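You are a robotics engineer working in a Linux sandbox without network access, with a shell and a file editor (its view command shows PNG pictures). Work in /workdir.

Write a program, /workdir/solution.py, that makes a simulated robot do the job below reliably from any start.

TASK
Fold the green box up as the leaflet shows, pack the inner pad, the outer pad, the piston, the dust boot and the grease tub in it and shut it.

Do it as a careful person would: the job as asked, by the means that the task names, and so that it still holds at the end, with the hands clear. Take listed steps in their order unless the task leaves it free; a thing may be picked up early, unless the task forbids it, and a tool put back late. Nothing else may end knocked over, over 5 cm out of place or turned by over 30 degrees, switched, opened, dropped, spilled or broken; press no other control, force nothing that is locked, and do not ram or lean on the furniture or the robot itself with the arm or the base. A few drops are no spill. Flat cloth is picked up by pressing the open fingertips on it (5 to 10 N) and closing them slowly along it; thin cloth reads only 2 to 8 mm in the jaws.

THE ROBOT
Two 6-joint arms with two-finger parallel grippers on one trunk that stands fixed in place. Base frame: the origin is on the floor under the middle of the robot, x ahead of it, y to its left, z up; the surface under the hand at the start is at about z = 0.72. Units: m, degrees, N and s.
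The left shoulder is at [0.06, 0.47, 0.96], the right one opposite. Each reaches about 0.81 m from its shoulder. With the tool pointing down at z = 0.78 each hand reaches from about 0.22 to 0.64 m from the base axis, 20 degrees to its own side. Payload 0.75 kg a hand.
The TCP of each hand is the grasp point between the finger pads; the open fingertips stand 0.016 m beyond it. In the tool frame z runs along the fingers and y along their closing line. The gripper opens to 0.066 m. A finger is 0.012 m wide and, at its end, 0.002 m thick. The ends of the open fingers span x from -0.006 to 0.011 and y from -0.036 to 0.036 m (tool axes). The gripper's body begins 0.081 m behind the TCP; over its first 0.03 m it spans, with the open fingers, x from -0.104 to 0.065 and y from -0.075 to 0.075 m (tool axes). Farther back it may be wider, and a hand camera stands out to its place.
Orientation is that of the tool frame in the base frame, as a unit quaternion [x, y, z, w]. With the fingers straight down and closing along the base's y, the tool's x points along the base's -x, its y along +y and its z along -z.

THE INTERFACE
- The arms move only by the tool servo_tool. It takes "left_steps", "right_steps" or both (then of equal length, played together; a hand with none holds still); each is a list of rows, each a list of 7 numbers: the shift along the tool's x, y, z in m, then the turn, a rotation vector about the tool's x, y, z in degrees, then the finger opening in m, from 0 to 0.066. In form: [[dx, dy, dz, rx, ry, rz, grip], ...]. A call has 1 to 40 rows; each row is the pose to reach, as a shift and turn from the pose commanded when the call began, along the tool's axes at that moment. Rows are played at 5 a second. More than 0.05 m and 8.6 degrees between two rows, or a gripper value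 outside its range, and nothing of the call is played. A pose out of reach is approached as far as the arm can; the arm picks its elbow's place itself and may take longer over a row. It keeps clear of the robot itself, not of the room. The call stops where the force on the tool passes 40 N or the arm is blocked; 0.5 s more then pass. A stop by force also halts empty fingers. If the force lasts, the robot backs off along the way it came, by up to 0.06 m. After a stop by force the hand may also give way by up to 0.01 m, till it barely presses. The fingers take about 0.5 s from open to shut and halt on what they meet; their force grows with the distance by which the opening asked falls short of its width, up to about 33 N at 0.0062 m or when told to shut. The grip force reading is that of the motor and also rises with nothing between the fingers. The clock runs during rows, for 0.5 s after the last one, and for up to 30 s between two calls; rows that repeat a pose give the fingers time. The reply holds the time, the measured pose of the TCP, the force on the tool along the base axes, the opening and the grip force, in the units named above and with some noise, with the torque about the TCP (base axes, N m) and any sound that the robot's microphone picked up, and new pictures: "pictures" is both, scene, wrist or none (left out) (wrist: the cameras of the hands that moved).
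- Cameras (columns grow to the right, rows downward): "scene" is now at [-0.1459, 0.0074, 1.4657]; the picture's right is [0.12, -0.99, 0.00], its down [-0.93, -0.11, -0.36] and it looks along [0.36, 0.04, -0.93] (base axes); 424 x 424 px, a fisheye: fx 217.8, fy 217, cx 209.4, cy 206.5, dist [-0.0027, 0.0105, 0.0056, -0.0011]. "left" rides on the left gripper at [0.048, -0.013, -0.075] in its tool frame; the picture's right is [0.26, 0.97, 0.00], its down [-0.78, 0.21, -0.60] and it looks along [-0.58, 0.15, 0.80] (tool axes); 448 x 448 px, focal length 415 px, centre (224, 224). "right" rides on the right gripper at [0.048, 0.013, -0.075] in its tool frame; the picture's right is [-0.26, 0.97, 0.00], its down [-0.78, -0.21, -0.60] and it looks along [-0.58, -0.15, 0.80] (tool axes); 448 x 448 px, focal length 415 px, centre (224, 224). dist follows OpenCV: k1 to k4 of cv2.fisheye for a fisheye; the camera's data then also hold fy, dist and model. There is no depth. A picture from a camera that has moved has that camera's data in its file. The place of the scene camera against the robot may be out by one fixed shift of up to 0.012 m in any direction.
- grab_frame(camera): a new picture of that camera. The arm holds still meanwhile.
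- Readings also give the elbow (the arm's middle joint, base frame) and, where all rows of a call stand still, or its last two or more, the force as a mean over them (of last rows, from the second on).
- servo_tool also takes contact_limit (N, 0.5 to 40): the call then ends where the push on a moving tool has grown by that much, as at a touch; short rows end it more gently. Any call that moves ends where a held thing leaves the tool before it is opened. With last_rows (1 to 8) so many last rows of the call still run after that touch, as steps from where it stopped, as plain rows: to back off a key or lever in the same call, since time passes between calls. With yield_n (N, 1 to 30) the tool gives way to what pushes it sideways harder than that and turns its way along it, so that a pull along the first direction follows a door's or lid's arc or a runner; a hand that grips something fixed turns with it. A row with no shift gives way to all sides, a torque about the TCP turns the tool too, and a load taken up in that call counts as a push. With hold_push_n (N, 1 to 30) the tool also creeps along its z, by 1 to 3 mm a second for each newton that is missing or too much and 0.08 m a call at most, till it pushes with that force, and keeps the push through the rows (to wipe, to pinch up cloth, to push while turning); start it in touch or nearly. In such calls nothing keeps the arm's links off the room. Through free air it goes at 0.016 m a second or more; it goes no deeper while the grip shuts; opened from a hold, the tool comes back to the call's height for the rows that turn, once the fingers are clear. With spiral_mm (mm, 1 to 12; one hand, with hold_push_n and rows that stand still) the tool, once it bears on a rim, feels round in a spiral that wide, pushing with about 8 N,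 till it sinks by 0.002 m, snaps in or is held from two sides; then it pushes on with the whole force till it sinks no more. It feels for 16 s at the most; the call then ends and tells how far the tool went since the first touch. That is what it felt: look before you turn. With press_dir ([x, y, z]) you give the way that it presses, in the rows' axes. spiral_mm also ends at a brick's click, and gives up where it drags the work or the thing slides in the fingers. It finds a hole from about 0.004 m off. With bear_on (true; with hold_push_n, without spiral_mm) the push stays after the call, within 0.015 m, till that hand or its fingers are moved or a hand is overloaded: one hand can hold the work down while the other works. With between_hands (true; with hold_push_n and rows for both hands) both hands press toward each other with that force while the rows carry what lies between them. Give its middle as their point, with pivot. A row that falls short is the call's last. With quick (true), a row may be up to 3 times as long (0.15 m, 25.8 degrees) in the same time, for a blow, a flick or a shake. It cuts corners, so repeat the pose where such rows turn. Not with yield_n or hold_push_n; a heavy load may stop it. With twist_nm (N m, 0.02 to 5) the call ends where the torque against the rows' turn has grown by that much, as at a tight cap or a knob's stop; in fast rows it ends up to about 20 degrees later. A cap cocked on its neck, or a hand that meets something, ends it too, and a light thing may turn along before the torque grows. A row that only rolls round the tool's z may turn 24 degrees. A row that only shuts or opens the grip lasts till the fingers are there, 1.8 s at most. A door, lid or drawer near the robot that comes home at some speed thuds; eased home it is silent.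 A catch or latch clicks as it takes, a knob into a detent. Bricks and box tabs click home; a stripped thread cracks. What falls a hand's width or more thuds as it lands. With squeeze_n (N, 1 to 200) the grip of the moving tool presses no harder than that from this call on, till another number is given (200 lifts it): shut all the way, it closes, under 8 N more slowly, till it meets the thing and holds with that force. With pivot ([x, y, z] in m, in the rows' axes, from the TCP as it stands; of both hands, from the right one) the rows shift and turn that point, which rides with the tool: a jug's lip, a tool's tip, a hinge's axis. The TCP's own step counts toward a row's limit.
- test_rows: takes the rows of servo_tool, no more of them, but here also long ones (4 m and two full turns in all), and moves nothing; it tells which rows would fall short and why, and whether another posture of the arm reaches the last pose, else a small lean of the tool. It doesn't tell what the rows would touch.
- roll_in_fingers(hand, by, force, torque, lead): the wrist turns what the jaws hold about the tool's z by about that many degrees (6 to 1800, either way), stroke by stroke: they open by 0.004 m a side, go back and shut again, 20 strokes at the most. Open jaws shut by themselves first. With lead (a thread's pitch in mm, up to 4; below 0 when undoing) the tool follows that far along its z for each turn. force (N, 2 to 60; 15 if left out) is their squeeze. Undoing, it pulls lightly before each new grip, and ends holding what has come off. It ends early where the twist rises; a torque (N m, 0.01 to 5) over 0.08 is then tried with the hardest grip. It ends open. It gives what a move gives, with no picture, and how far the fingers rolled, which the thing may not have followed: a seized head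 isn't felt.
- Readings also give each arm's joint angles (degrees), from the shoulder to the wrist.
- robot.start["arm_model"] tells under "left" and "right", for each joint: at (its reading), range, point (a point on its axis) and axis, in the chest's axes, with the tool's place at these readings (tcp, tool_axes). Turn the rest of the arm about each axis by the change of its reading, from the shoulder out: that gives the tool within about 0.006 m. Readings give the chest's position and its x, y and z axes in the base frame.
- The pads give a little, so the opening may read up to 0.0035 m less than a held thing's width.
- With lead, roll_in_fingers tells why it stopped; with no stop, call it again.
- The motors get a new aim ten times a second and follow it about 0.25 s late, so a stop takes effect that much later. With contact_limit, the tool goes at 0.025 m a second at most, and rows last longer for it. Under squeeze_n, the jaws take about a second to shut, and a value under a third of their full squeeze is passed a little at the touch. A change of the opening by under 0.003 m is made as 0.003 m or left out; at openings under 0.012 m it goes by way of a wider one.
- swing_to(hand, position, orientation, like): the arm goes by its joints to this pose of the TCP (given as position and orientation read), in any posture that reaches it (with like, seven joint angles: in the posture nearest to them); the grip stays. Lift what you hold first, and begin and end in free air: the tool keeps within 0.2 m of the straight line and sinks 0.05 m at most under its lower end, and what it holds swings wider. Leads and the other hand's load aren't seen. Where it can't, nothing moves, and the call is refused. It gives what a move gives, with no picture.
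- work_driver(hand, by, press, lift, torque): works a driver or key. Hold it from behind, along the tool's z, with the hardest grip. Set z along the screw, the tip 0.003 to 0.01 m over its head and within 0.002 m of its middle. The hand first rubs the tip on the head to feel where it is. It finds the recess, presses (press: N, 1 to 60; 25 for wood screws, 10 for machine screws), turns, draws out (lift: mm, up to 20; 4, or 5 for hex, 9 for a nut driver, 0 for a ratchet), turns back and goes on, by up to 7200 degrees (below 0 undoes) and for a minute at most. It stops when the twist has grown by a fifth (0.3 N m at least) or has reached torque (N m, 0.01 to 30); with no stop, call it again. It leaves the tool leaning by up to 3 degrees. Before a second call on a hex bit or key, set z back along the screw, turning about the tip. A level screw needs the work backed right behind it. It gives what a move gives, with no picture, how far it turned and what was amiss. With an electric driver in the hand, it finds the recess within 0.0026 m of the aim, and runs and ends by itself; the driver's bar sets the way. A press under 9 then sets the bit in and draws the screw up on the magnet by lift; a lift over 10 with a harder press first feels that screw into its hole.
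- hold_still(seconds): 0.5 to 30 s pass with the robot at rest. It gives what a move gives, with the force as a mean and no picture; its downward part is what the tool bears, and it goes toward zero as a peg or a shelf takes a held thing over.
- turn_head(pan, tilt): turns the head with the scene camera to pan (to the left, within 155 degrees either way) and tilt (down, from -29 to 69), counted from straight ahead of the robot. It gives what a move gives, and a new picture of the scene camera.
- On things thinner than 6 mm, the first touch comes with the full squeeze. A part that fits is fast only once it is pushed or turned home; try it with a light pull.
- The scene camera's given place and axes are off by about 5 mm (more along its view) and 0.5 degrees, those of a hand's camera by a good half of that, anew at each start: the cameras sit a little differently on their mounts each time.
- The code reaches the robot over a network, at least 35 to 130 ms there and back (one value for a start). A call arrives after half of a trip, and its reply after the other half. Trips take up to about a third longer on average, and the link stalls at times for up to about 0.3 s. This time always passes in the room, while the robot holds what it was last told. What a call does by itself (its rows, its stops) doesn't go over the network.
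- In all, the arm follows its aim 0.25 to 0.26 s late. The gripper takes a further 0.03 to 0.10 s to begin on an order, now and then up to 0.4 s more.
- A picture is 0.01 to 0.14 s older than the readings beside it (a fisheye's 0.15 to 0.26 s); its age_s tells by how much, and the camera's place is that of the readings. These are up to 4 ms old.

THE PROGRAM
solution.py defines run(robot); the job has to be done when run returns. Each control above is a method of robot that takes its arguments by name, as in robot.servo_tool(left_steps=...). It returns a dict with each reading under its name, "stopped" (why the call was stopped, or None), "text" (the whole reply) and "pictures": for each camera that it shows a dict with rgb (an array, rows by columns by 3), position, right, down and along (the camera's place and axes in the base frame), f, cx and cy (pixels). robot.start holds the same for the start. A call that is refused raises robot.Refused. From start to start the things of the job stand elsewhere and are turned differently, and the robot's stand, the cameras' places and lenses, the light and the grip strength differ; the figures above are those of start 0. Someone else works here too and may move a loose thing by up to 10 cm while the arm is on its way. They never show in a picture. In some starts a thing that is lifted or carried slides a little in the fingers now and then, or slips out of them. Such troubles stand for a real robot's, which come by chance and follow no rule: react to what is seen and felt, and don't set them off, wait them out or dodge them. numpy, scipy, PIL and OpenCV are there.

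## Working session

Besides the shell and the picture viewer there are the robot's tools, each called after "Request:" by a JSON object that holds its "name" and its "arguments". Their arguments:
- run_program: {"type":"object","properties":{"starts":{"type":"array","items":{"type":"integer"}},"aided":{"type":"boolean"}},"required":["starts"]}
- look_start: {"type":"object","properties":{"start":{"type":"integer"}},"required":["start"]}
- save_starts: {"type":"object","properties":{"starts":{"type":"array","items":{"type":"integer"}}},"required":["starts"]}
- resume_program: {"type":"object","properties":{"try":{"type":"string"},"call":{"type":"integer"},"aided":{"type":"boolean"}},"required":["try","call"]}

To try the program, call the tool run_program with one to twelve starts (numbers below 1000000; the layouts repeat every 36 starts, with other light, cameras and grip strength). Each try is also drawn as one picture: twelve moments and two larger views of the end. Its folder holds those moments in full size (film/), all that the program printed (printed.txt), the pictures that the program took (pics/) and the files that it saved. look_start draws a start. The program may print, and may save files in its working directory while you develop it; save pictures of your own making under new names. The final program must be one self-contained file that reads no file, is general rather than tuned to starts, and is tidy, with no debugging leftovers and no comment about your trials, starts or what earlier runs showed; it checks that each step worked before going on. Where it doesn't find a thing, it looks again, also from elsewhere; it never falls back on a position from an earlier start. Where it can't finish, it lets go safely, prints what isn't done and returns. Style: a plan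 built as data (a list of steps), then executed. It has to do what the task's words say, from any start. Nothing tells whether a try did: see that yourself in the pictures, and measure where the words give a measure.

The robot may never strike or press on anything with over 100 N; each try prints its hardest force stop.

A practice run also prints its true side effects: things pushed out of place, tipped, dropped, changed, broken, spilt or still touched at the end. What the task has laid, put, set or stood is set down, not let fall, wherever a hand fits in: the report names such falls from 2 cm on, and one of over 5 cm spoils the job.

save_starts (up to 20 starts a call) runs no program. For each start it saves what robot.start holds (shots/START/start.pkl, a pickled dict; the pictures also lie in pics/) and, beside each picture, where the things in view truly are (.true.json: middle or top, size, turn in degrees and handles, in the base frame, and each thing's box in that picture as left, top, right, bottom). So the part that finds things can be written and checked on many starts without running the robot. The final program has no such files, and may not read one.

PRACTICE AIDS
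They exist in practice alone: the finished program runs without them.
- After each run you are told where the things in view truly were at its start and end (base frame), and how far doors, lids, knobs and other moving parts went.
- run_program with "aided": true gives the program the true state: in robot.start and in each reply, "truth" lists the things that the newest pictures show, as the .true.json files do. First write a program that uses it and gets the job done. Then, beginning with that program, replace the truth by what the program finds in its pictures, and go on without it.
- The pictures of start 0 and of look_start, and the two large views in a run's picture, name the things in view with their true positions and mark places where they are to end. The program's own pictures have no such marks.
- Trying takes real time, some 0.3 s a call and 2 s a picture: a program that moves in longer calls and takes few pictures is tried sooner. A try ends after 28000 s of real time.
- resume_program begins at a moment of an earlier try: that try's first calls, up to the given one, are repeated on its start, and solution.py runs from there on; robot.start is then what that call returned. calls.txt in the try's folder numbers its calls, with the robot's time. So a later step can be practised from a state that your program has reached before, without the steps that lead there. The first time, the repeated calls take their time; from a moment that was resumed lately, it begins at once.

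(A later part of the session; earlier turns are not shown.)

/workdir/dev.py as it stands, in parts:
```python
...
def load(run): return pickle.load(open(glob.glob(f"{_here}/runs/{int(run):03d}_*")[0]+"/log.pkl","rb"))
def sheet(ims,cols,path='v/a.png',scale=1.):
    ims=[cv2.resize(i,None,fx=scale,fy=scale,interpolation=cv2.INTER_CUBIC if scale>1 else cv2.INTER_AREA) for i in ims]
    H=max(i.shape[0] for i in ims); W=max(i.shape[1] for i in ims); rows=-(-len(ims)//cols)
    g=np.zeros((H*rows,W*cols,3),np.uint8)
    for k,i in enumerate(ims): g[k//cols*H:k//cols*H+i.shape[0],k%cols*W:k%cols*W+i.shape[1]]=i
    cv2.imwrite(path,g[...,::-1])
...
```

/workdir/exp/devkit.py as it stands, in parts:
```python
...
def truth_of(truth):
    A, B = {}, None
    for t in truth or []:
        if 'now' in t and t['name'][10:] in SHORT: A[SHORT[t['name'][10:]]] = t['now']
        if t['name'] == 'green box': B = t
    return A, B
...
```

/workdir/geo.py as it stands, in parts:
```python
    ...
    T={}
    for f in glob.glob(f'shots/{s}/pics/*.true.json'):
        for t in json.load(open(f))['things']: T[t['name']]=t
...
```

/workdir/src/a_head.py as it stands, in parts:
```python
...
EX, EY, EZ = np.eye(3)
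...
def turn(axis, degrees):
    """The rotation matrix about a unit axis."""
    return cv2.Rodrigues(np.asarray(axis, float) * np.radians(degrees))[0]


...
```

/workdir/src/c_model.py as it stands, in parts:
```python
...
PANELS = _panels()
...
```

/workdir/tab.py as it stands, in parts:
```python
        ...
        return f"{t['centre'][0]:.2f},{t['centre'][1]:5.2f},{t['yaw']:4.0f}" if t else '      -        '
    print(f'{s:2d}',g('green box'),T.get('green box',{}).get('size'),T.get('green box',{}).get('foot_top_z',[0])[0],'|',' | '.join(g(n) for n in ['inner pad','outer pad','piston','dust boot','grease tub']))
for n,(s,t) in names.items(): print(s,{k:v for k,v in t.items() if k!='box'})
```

View /workdir/v/a.png

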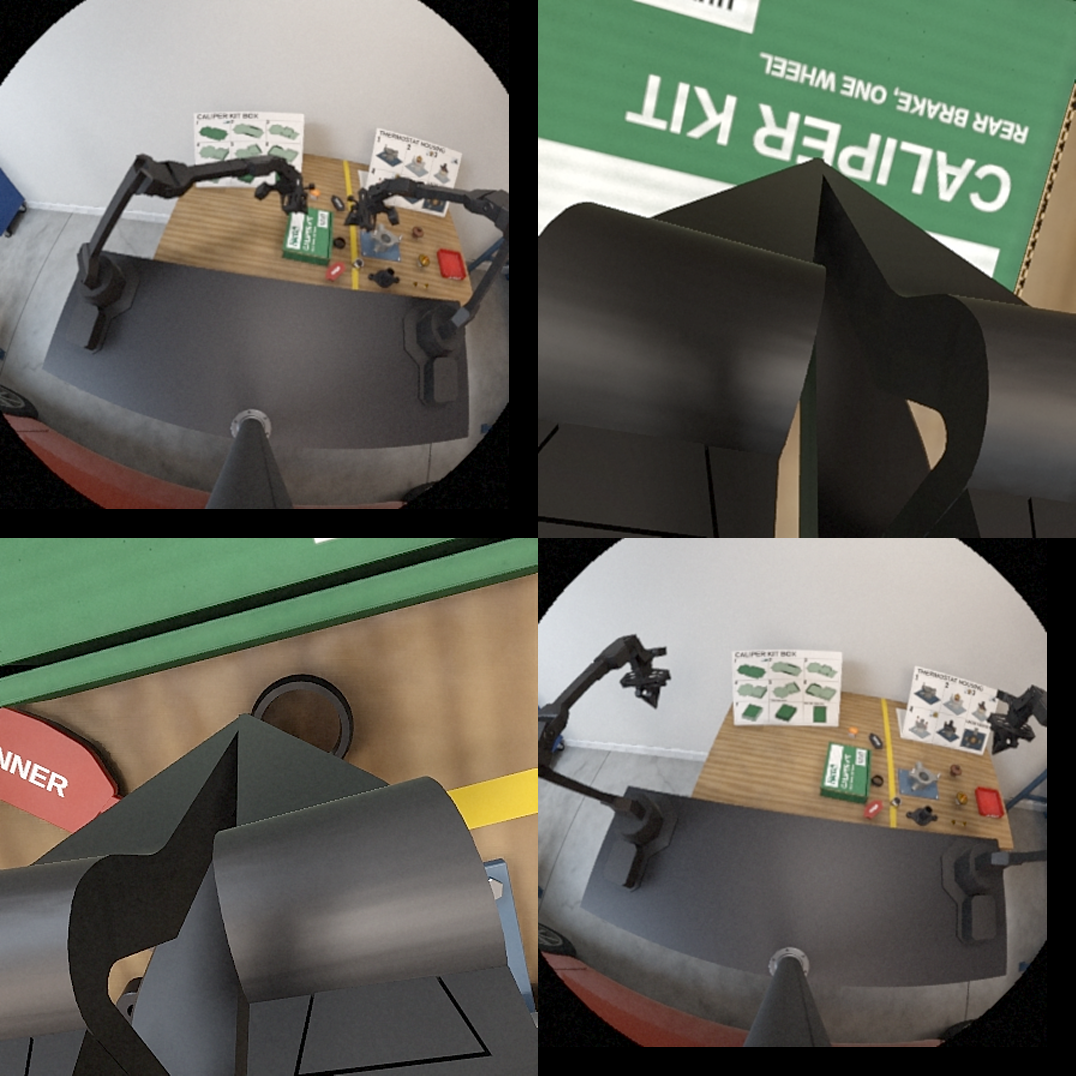

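```bash
cd /workdir; python3 - <<'E'
import json,glob,numpy as np,cv2
S=7.5*100
def px(p): return (int((.78-p[1])*S*.62), int((.95-p[0])*S*.62))
col={'inner pad':(255,60,60),'outer pad':(90,90,255),'piston':(255,255,255),'dust boot':(0,255,255),'grease tub':(255,160,0)}
import sys; sys.path.insert(0,'/workdir')
from dev import *
tiles=[]
names=set()
for s in range(36):
    T={}
    for f in glob.glob(f'shots/{s}/pics/*.true.json'):
        d=json.load(open(f)); d=d if isinstance(d,list) else d.get('things',d)
        for t in d: T[t['name']]=t
    k=190
    im=np.zeros((int(.8*k)+4,int(1.5*k),3),np.uint8); im[:]=30
    P=lambda p:(int((.7-p[1])*k*16),int((.92-p[0])*k*16))
    for n,t in T.items():
        if 'moves' in t or n=='green box inside': continue
        names.add(n)
        c=t.get('centre') or t.get('top'); R=turn(EZ,t.get('yaw',0))[:2,:2]
        if n=='green box':
            for pn in PANELS.values(): cv2.fillPoly(im,[np.array([P(c[:2]+R@q) for q in pn[3]])],(0,130,60),shift=4)
        else:
            h=np.array(t['size'][:2])/2
            cv2.fillPoly(im,[np.array([P(c[:2]+R@(h*q)) for q in ((1,1),(1,-1),(-1,-1),(-1,1))])],col.get(n,(130,130,130)),shift=4)
    cv2.polylines(im,[np.array([P(q) for q in ((.2,-.2),(.56,-.2),(.56,.42),(.2,.42))])],True,(255,255,0),shift=4)
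    cv2.putText(im,str(s),(3,14),0,.45,(255,255,255)); im[:,0]=200; im[0]=200
    tiles.append(im)
sheet(tiles,5); print(names)
E
```

```text
{'outer pad', 'coolant outlet', 'dust boot', 'rusty thermostat', 'new thermostat', 'green box', 'inner pad', 'grease tub', 'piston', 'leaflet'}
```

View /workdir/v/a.png

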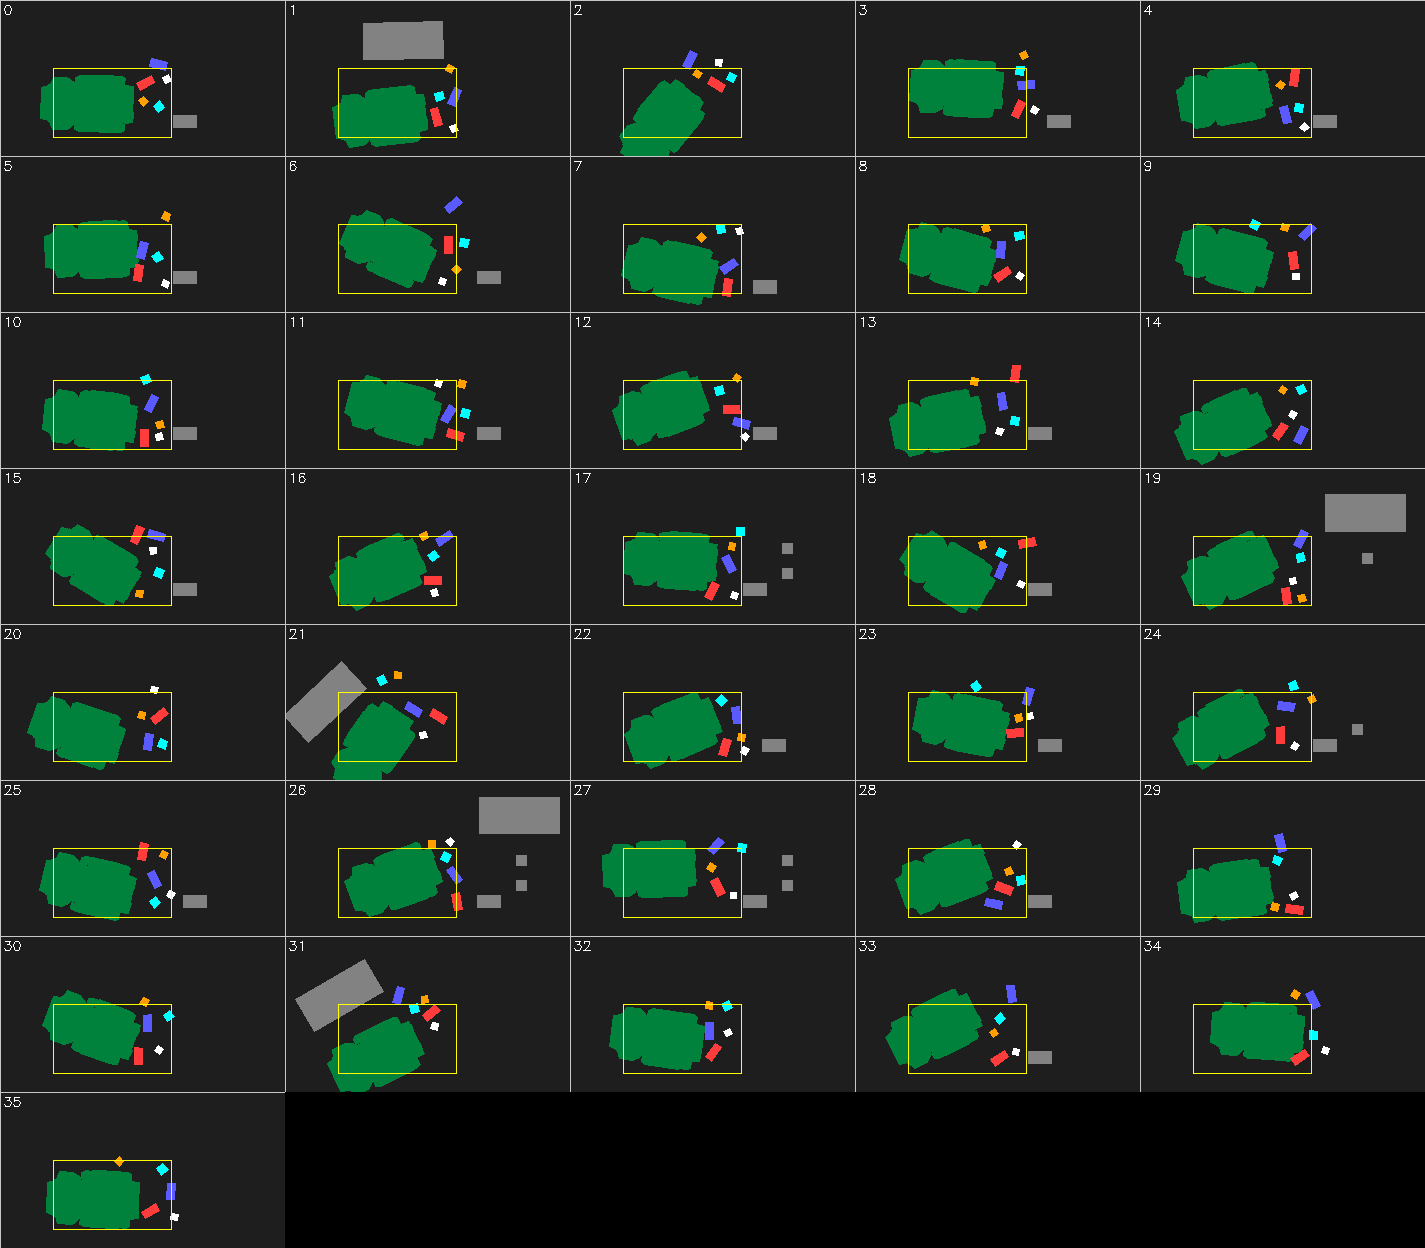

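```bash
cd /workdir
cat src/d_see.py src/e_fit.py
```

```text
# ---------------------------------------------------------------- pictures

class View:
    """One picture with its camera."""

    def __init__(self, picture, pose=None, own_fingers=None):
        self.rgb = np.asarray(picture['rgb'], np.float32)
        self.pose = frame(np.array([picture[k] for k in ('right', 'down', 'along')]).T, picture['position']) if pose is None else pose
        self.focal = vec(picture['f'], picture.get('fy', picture['f']))
        self.centre = vec(picture['cx'], picture['cy']) - .5
        self.dist = np.asarray(picture['dist'], float) if picture.get('model') == 'fisheye' else None
        r, g, b = cv2.split(cv2.GaussianBlur(self.rgb, (0, 0), .7))
        self.light = (r + g + b) / 3
        self.green = np.clip(np.minimum(g - (r + b) / 2, g - r + .3 * self.light), 0, None)
        self.share = self.green / (self.light + 8)
        self.hidden = np.zeros(self.light.shape, np.float32) if own_fingers is None else own_fingers

    def pixels(self, P):
        """Where points, given in camera axes, lie in the picture."""
        if self.dist is None:
            return P[..., :2] / np.maximum(P[..., 2:], 1e-3) * self.focal + self.centre
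        r = np.maximum(np.linalg.norm(P[..., :2], axis=-1, keepdims=True), 1e-9)
        t = np.arctan2(r, P[..., 2:])
        return P[..., :2] / r * t * np.polyval([*self.dist[::-1], 1], t * t) * self.focal + self.centre

    def rays(self, uv):
        """The directions, in camera axes, of these pixels."""
        m = (uv - self.centre) / self.focal
        if self.dist is None:
            d = np.concatenate([m, np.ones_like(m[..., :1])], -1)
            return d / np.linalg.norm(d, axis=-1, keepdims=True)
        r = np.maximum(np.linalg.norm(m, axis=-1, keepdims=True), 1e-9)
        t = r
        for _ in range(4):
            t = r / np.polyval([*self.dist[::-1], 1], t * t)
        return np.concatenate([m / r * np.sin(t), np.cos(t)], -1)

    def project(self, P):
        return self.pixels(apply(inv(self.pose), P))

    def onto(self, uv, height):
        """Where the pixels' rays meet a level plane."""
        d = self.rays(np.asarray(uv, float)) @ self.pose[:3, :3].T
        return self.pose[:3, 3] + d * (height - self.pose[2, 3]) / np.minimum(d[..., 2:], -1e-3)

    def inside(self, uv, margin=3):
        return ((uv > margin) & (uv < np.array(self.light.shape[::-1]) - 1 - margin)).all(-1)


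def sample(image, uv):
    uv = np.asarray(uv, np.float32)
    shape = uv.shape[:-1]
    if uv.size == 0:
        return np.zeros(shape + image.shape[2:], np.float32)
    grid = uv if uv.ndim == 3 else uv.reshape(-1, 1, 2)
    return cv2.remap(image, grid[..., 0], grid[..., 1], cv2.INTER_LINEAR, borderMode=cv2.BORDER_REPLICATE).reshape(shape + image.shape[2:])


def _rim(outline, hole=False, step=.004):
    """Points along an outline, with the outward direction at each."""
    points, normals = [], []
    for a, b in zip(outline, np.roll(outline, -1, 0)):
        n = int(round(np.linalg.norm(b - a) / step))
        d = unit(b - a) * (-1 if hole else 1)
        points += [a + (b - a) * (k + .5) / n for k in range(n)]
        normals += [(d[1], -d[0])] * n
    return np.array(points), np.array(normals)


def _stencil(name):
    """A panel as a mask of two cells a millimetre, and the corner where it begins."""
    outline = PANELS[name][3]
    corner = outline.min(0) - .002
    mask = np.zeros(np.ceil((outline.max(0) + .002 - corner) * 2000).astype(int)[::-1], np.uint8)
    for shape, value in [(outline, 1)] + [(slot, 0) for slot in SLOTS if name == 'floor']:
        cv2.fillPoly(mask, [np.round((shape - corner) * 32000).astype(np.int32)], value, shift=4)
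    return mask, corner


NAMES = list(PANELS)
STENCILS = [_stencil(name) for name in NAMES]
_rims = [(k, *_rim(PANELS[name][3])) for k, name in enumerate(NAMES)] + [(0, *_rim(slot, True)) for slot in SLOTS]
RIM_PANEL = np.concatenate([np.full(len(p), k) for k, p, n in _rims])
RIM_POINT = np.vstack([p for k, p, n in _rims])
RIM_NORMAL = np.vstack([n for k, p, n in _rims])


def _carries(fold, name):
    return name is not None and (name == fold or _carries(fold, PANELS[name][0]))


CARRIES = {fold: np.array([_carries(fold, name) for name in NAMES]) for fold in FOLDS}


def cast(to_camera, rays):
    """For each ray the first panel that it meets (-1 for none) and how far off; to_camera holds each panel's frame."""
    hit, depth = np.full(len(rays), -1), np.full(len(rays), np.inf)
    for k, (mask, corner) in enumerate(STENCILS):
        T = inv(to_camera[k])
        o, d = T[:3, 3], rays @ T[:3, :3].T
        t = ((CARD if o[2] > CARD / 2 else 0.) - o[2]) / np.where(np.abs(d[:, 2]) < 1e-6, 1e-6, d[:, 2])
        cell = np.clip(np.round((o[:2] + d[:, :2] * t[:, None] - corner) * 2000), 0, np.array(mask.shape[::-1]) - 1).astype(int)
        near = (mask[cell[:, 1], cell[:, 0]] > 0) & (t > .01) & (t < depth)
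        hit[near], depth[near] = k, t[near]
    return hit, depth


def visible_rim(view, box_to_camera, frames):
    """The rim points that the camera should see: their panels, places in camera axes, pixels,
    outward directions in the picture, and the panel seen just outside of each (-1 for none)."""
    to_camera = np.array([box_to_camera @ frames[name] for name in NAMES])
    eye = np.array([inv(T)[2, 3] for T in to_camera]) - CARD / 2
    local = np.column_stack([RIM_POINT, np.where(eye > 0, CARD, 0.)[RIM_PANEL]])
    R = to_camera[RIM_PANEL, :3, :3]
    P = np.einsum('nij,nj->ni', R, local) + to_camera[RIM_PANEL, :3, 3]
    out = np.einsum('nij,nj->ni', R[:, :, :2], RIM_NORMAL)
    along = np.einsum('nij,nj->ni', R[:, :, :2], RIM_NORMAL[:, ::-1] * (-1, 1))
    uv = view.pixels(P)
    keep = (P[:, 2] > .03) & view.inside(uv) & (np.abs(eye)[RIM_PANEL] > .12 * np.linalg.norm(P, axis=1))
    panel, P, uv, out, along = RIM_PANEL[keep], P[keep], uv[keep], out[keep], along[keep]
    normal = (view.pixels(P + 1e-4 * along) - uv)[:, ::-1] * (1, -1)
    normal /= np.maximum(np.linalg.norm(normal, axis=1, keepdims=True), 1e-9)
    normal *= np.sign((normal * (view.pixels(P + 1e-4 * out) - uv)).sum(1))[:, None]
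    hit, _ = cast(to_camera, view.rays(np.vstack([uv - 2 * normal, uv + 2 * normal])))
    own, beyond = np.split(hit, 2)
    keep = own == panel
    return panel[keep], P[keep], uv[keep], normal[keep], beyond[keep]


def green_edges(view, uv, normal, reach):
    """How far along each normal the green ends, and whether such an edge was found."""
    steps = np.arange(-reach - 2, reach + 2.01, .5)
    line = uv[:, None] + normal[:, None] * steps[:, None]
    green, share, hidden = sample(view.green, line), sample(view.share, line), sample(view.hidden, line)
    inner, outer = green[:, :-8], green[:, 8:]
    at = steps[4:-4]
    fall = (green[:, 3:-5] - green[:, 5:-3]) / (inner + 4)
    good = (share[:, :-8] > .16) & (outer < .55 * inner) & (hidden[:, 8:] < .5) & (hidden[:, :-8] < .5) & view.inside(line[:, 4:-4])
    score = np.where(good, fall * np.exp(-.7 * (at / reach) ** 2), 0)
    k = np.clip(score.argmax(1), 1, len(at) - 2)
    rows = np.arange(len(uv))
    slope = green[:, 3:-5] - green[:, 5:-3]
    a, b, c = slope[rows, k - 1], slope[rows, k], slope[rows, k + 1]
    fine = np.clip(.5 * (a - c) / np.minimum(a - 2 * b + c, -1e-6), -1, 1)
    return at[k] + .5 * fine, score[rows, k] > .06


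# ---------------------------------------------------------------- the fingers in their own camera

CAMERA = {'left': frame(Rotation.from_rotvec([-31.17, -23.97, 72.38], degrees=True).as_matrix(), (.048, -.013, -.0745)),
          'right': frame(Rotation.from_rotvec([-25.65, -33.36, 100.75], degrees=True).as_matrix(), (.048, .013, -.0745))}
TIP = vec(.003, 0, .016)
WIDE = .066


def nudge(x):
    """The small motion with shift x[:3] and rotation vector x[3:]."""
    return frame(cv2.Rodrigues(np.asarray(x[3:6], float))[0], x[:3])


def finger_corners(side, width):
    return np.array([(x, side * (width / 2 + y), z) for z, xs, ys in ((.016, (-.002, .0076), (0, .003)), (-.045, (-.025, .029), (.005, .029)))
                     for x in xs for y in ys])


def finger_mask(view, mount, width, margin=4):
    mask = np.zeros(view.light.shape, np.uint8)
    for side in (-1, 1):
        uv = view.pixels(apply(inv(mount), finger_corners(side, width)))
        cv2.fillConvexPoly(mask, cv2.convexHull(np.round(uv).astype(np.int32)), 1)
    return cv2.dilate(mask, np.ones((2 * margin + 1,) * 2)).astype(np.float32)


def find_mount(hand, views):
    """Where the camera sits on the hand, from the outline of the open fingers in its pictures."""
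    rows = []
    for s in (-1, 1):
        a, b, c = vec(-1.9, s * 33, 16), vec(7.6, s * 33, 16), vec(7.6, s * 36.4, 16)
        for start, way, spread in ((a, vec(-.364, s * .102, -1), np.linspace(1.5, 30, 20)), (a, b - a, np.linspace(.2, .8, 8)),
                                   (c, vec(.204, s * .425, -1), np.linspace(1.5, 14, 12))):
            rows += [(start + way * t, way, vec(2.5, s * 37, -5)) for t in spread]
    points, ways, middles = (np.array(column) / 1000 for column in zip(*rows))
    light = np.percentile([v.light for v in views], 75, axis=0).astype(np.float32)
    spread, x = vec(.0025, .0025, .0025, .003, .003, .003), np.zeros(6)

    def seen(P, x):
        return views[0].pixels(apply(inv(CAMERA[hand] @ nudge(x)), P))

    for reach in (35, 25, 12, 6, 3, 3):
        uv = seen(points, x)
        normal = (seen(points + .01 * ways, x) - uv)[:, ::-1] * (1, -1)
        normal *= (np.sign((normal * (uv - seen(middles, x))).sum(1)) / np.linalg.norm(normal, axis=1))[:, None]
        steps = np.arange(-reach - 2, reach + 2.1, .25)
        profile = sample(light, uv[:, None] + normal[:, None] * steps[:, None])
        dark, bright = profile[:, :-16], profile[:, 16:]
        score = (profile[:, 10:-6] - profile[:, 6:-10]) / (dark + 15) * (dark < 55) * (bright > 1.5 * dark + 8)
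        slope = (profile[:, 10:-6] - profile[:, 6:-10]) * (score > .5 * score.max(1, keepdims=True))
        offset, found = steps[8:-8][slope.argmax(1)], score.max(1) > .15
        J = np.array([((seen(points, x + 1e-5 * e) - uv) * normal).sum(1) / 1e-5 for e in np.eye(6)]).T
        x = x + robust_step(J[found], offset[found], max(.5, reach / 5), np.diag(spread ** -2), -x)[0]
    return CAMERA[hand] @ nudge(x)


def robust_step(J, error, scale, prior, pull):
    """A least squares step that discounts outliers; the prior pulls toward the step pull. Also gives the weighted normal matrix."""
    step = np.zeros(J.shape[1])
    for k in (3, 2, 1, 1, 1):
        weight = 1 / (1 + ((error - J @ step) / (k * scale)) ** 2) / (3 * scale ** 2)
        H = J.T @ (J * weight[:, None])
        step = np.linalg.solve(H + prior, J.T @ (weight * error) + prior @ pull)
    return step, H


# ---------------------------------------------------------------- fitting the box to pictures

class Fit:
    """The box's pose and fold angles, and a small correction of each camera, fitted to the edges in pictures."""

    def __init__(self, views, pose, angles=(), loose=(), box_spread=(.004, 2.), camera_spread=(.0012, .25), reaches=(12, 8, 5, 3, 3)):
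        self.views, self.pose, self.angles, self.loose = views, pose.copy(), dict(angles), dict(loose)
        self.cameras = [v.pose.copy() for v in views]
        shift, yaw = box_spread
        spread = [shift, shift, .0004, .002, .002, np.radians(yaw)] + [np.radians(s) for s in self.loose.values()]
        spread += ([camera_spread[0]] * 3 + [np.radians(camera_spread[1])] * 3) * len(views)
        prior, total = np.diag(np.array(spread) ** -2.), np.zeros(len(spread))
        first = 6 + len(self.loose)
        for reach in reaches:
            J, error = self.measure(reach, len(spread))
            step, self.information = robust_step(J, error, max(.5, reach / 4), prior, -total)
            total += step
            self.pose = self.pose @ nudge(step[:6])
            for name, change in zip(self.loose, step[6:first]):
                self.angles[name] = self.angles.get(name, 0.) + np.degrees(change)
            self.cameras = [C @ nudge(step[first + 6 * k:]) for k, C in enumerate(self.cameras)]
        self.close = np.abs(error - J @ step) < 1.2
        self.count, self.share = int(self.close.sum()), self.close.sum() / max(self.expected, 1)
        self.doubt = dict(zip(self.loose, np.degrees(np.sqrt(np.diag(np.linalg.inv(self.information + prior))[6:first]))))

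    def measure(self, reach, size):
        frames = panel_frames(self.angles)
        rows, errors, self.expected = [], [], 0
        for k, (view, camera) in enumerate(zip(self.views, self.cameras)):
            T = inv(camera) @ self.pose
            panel, P, uv, normal, beyond = visible_rim(view, T, frames)
            use = (beyond < 0) & (sample(view.hidden, uv) < .5)
            self.expected += use.sum()
            offset, found = green_edges(view, uv[use], normal[use], reach if view.dist is None else max(2, reach / 3))
            panel, P, uv, normal = (a[use][found] for a in (panel, P, uv, normal))
            G = np.stack([((view.pixels(P + 1e-5 * e) - uv) * normal).sum(1) / 1e-5 for e in np.eye(3)], 1)
            Pb, Gb = apply(inv(T), P), G @ T[:3, :3]
            J = np.zeros((len(P), size))
            J[:, :6] = np.hstack([Gb, np.cross(Pb, Gb)])
            for j, name in enumerate(self.loose):
                parent, point, axis, _ = PANELS[name]
                J[:, 6 + j] = np.cross(Pb - apply(frames[parent], point), Gb) @ (frames[parent][:3, :3] @ axis) * CARRIES[name][panel]
            column = 6 + len(self.loose) + 6 * k
            J[:, column:column + 6] = -np.hstack([G, np.cross(P, G)])
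            rows.append(J)
            errors.append(offset[found])
        return np.vstack(rows), np.concatenate(errors)


def find_blank(view, table, guess=None, reach=None):
    """The flat blank's pose as one picture has it, by a search over places and turns, and how well it matches."""
    cell = .004
    middle = vec(.4, .15) if guess is None else guess[:2, 3]
    half = int(((reach or .35) + .33) / cell)
    x, y = np.meshgrid(*[middle[k] + cell * np.arange(-half, half + 1) for k in (0, 1)])
    P = apply(inv(view.pose), np.stack([x, y, np.full(x.shape, table + CARD)], -1))
    uv = view.pixels(P)
    known = view.inside(uv) & (P[..., 2] > .02) & (sample(view.hidden, uv) < .5)
    red, blue = sample(view.rgb[..., 0], uv), sample(view.rgb[..., 2], uv)
    green = sample(view.share, uv) > .18
    evidence = (known * (green - 1. * (~green & (red > 1.25 * blue + 5)))).astype(np.float32)
    size = int(.33 / cell)
    yaw0 = 0. if guess is None else yaw_of(guess)
    best = (-np.inf, None)
    for yaw in yaw0 + (np.arange(-180, 180, 3.) if guess is None else np.arange(-9, 9.1, 1.5)):
        shape = np.zeros((2 * size + 1,) * 2, np.uint8)
        for _, _, _, outline in PANELS.values():
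            cv2.fillPoly(shape, [np.round((outline @ turn(EZ, yaw)[:2, :2].T / cell + size) * 16).astype(np.int32)], 1, shift=4)
        match = cv2.matchTemplate(evidence, shape.astype(np.float32), cv2.TM_CCORR) / shape.sum()
        row, column = np.unravel_index(match.argmax(), match.shape)
        if match[row, column] > best[0]:
            best = (match[row, column], frame(turn(EZ, yaw), (x[0, column + size], y[row + size, 0], table)))
    return best[1], best[0]


def yaw_of(T):
    return np.degrees(np.arctan2(T[1, 0], T[0, 0]))
```

```bash
cd /workdir && ls && wc -l src/*.py exp/*.py dev.py && cat build.sh
```

```text
__pycache__
base0.py
build.sh
bundle.py
cal4.pkl
calfit.py
dev.py
errfit.py
exp
geo.py
old
pics
rect.py
runs
shots
solution.py
src
start0
tab.py
tipfit.py
top.py
v
    61 src/a_head.py
    51 src/b_kin.py
    47 src/c_model.py
   147 src/d_see.py
   145 src/e_fit.py
   291 src/f_rig.py
   176 src/g_room.py
   101 src/k_shift.py
   139 src/m_crease.py
    83 src/n_ears.py
   109 src/o_front.py
    99 src/p_lid.py
    26 exp/c1.py
    14 exp/c2.py
    32 exp/c3.py
    18 exp/c4.py
    24 exp/c5.py
     8 exp/c6.py
     7 exp/c7.py
    12 exp/c8.py
    15 exp/c9.py
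    28 exp/calib.py
     9 exp/d1.py
    12 exp/d2.py
    22 exp/d3.py
    99 exp/devkit.py
    13 exp/e1.py
    15 exp/e2.py
    19 exp/e3.py
     8 exp/e4.py
    23 exp/e5.py
     7 exp/e6.py
     7 exp/e7.py
    21 exp/e8.py
    11 exp/f1.py
    23 exp/fric.py
    11 exp/g1.py
    24 exp/side1.py
    16 exp/side2.py
    22 exp/side3.py
    22 exp/side4.py
    24 exp/side5.py
    24 exp/side6.py
    39 exp/side7.py
    23 exp/side8.py
    25 exp/side9.py
    23 exp/steps.py
    85 dev.py
  2260 total
#!/bin/bash
# build.sh exp/X.py [RUN CKPTNAME|CALL]
cd /workdir; cat src/[a-y]_*.py exp/devkit.py > solution.py
if [ -n "$2" ]; then python3 - $2 $3 >> solution.py <<'P'
import sys,glob,zlib,base64,pickle
f=glob.glob(f'/workdir/runs/{int(sys.argv[1]):03d}_*')[0]
if sys.argv[2].isdigit() or sys.argv[2]=='last':
    L=[e for e in pickle.load(open(f+'/log.pkl','rb')) if 'reply' in e and (sys.argv[2]=='last' or e['n']<=int(sys.argv[2]))]; e=L[-1]
    n=[int(l.split()[0]) for l in open(f+'/calls.txt') if l.split()[0].isdigit() and abs(float(l.split()[1])-e['reply']['time'])<.06 and 'grab' not in l][-1]
    b=pickle.dumps(dict(n=n,arms=e['arms'],scene_error=e['scene_error'],state=pickle.loads(e['state'])))
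else: b=open(f'{f}/ck_{sys.argv[2]}.pkl','rb').read()
print('RESUME =',repr(base64.b64encode(zlib.compress(b)).decode())); print('try',f.split('/')[-1],'call',pickle.loads(b)['n'],file=sys.stderr)
P
else echo 'RESUME = None' >> solution.py; fi
cat exp/steps.py $1 >> solution.py; python3 -m py_compile solution.py
```

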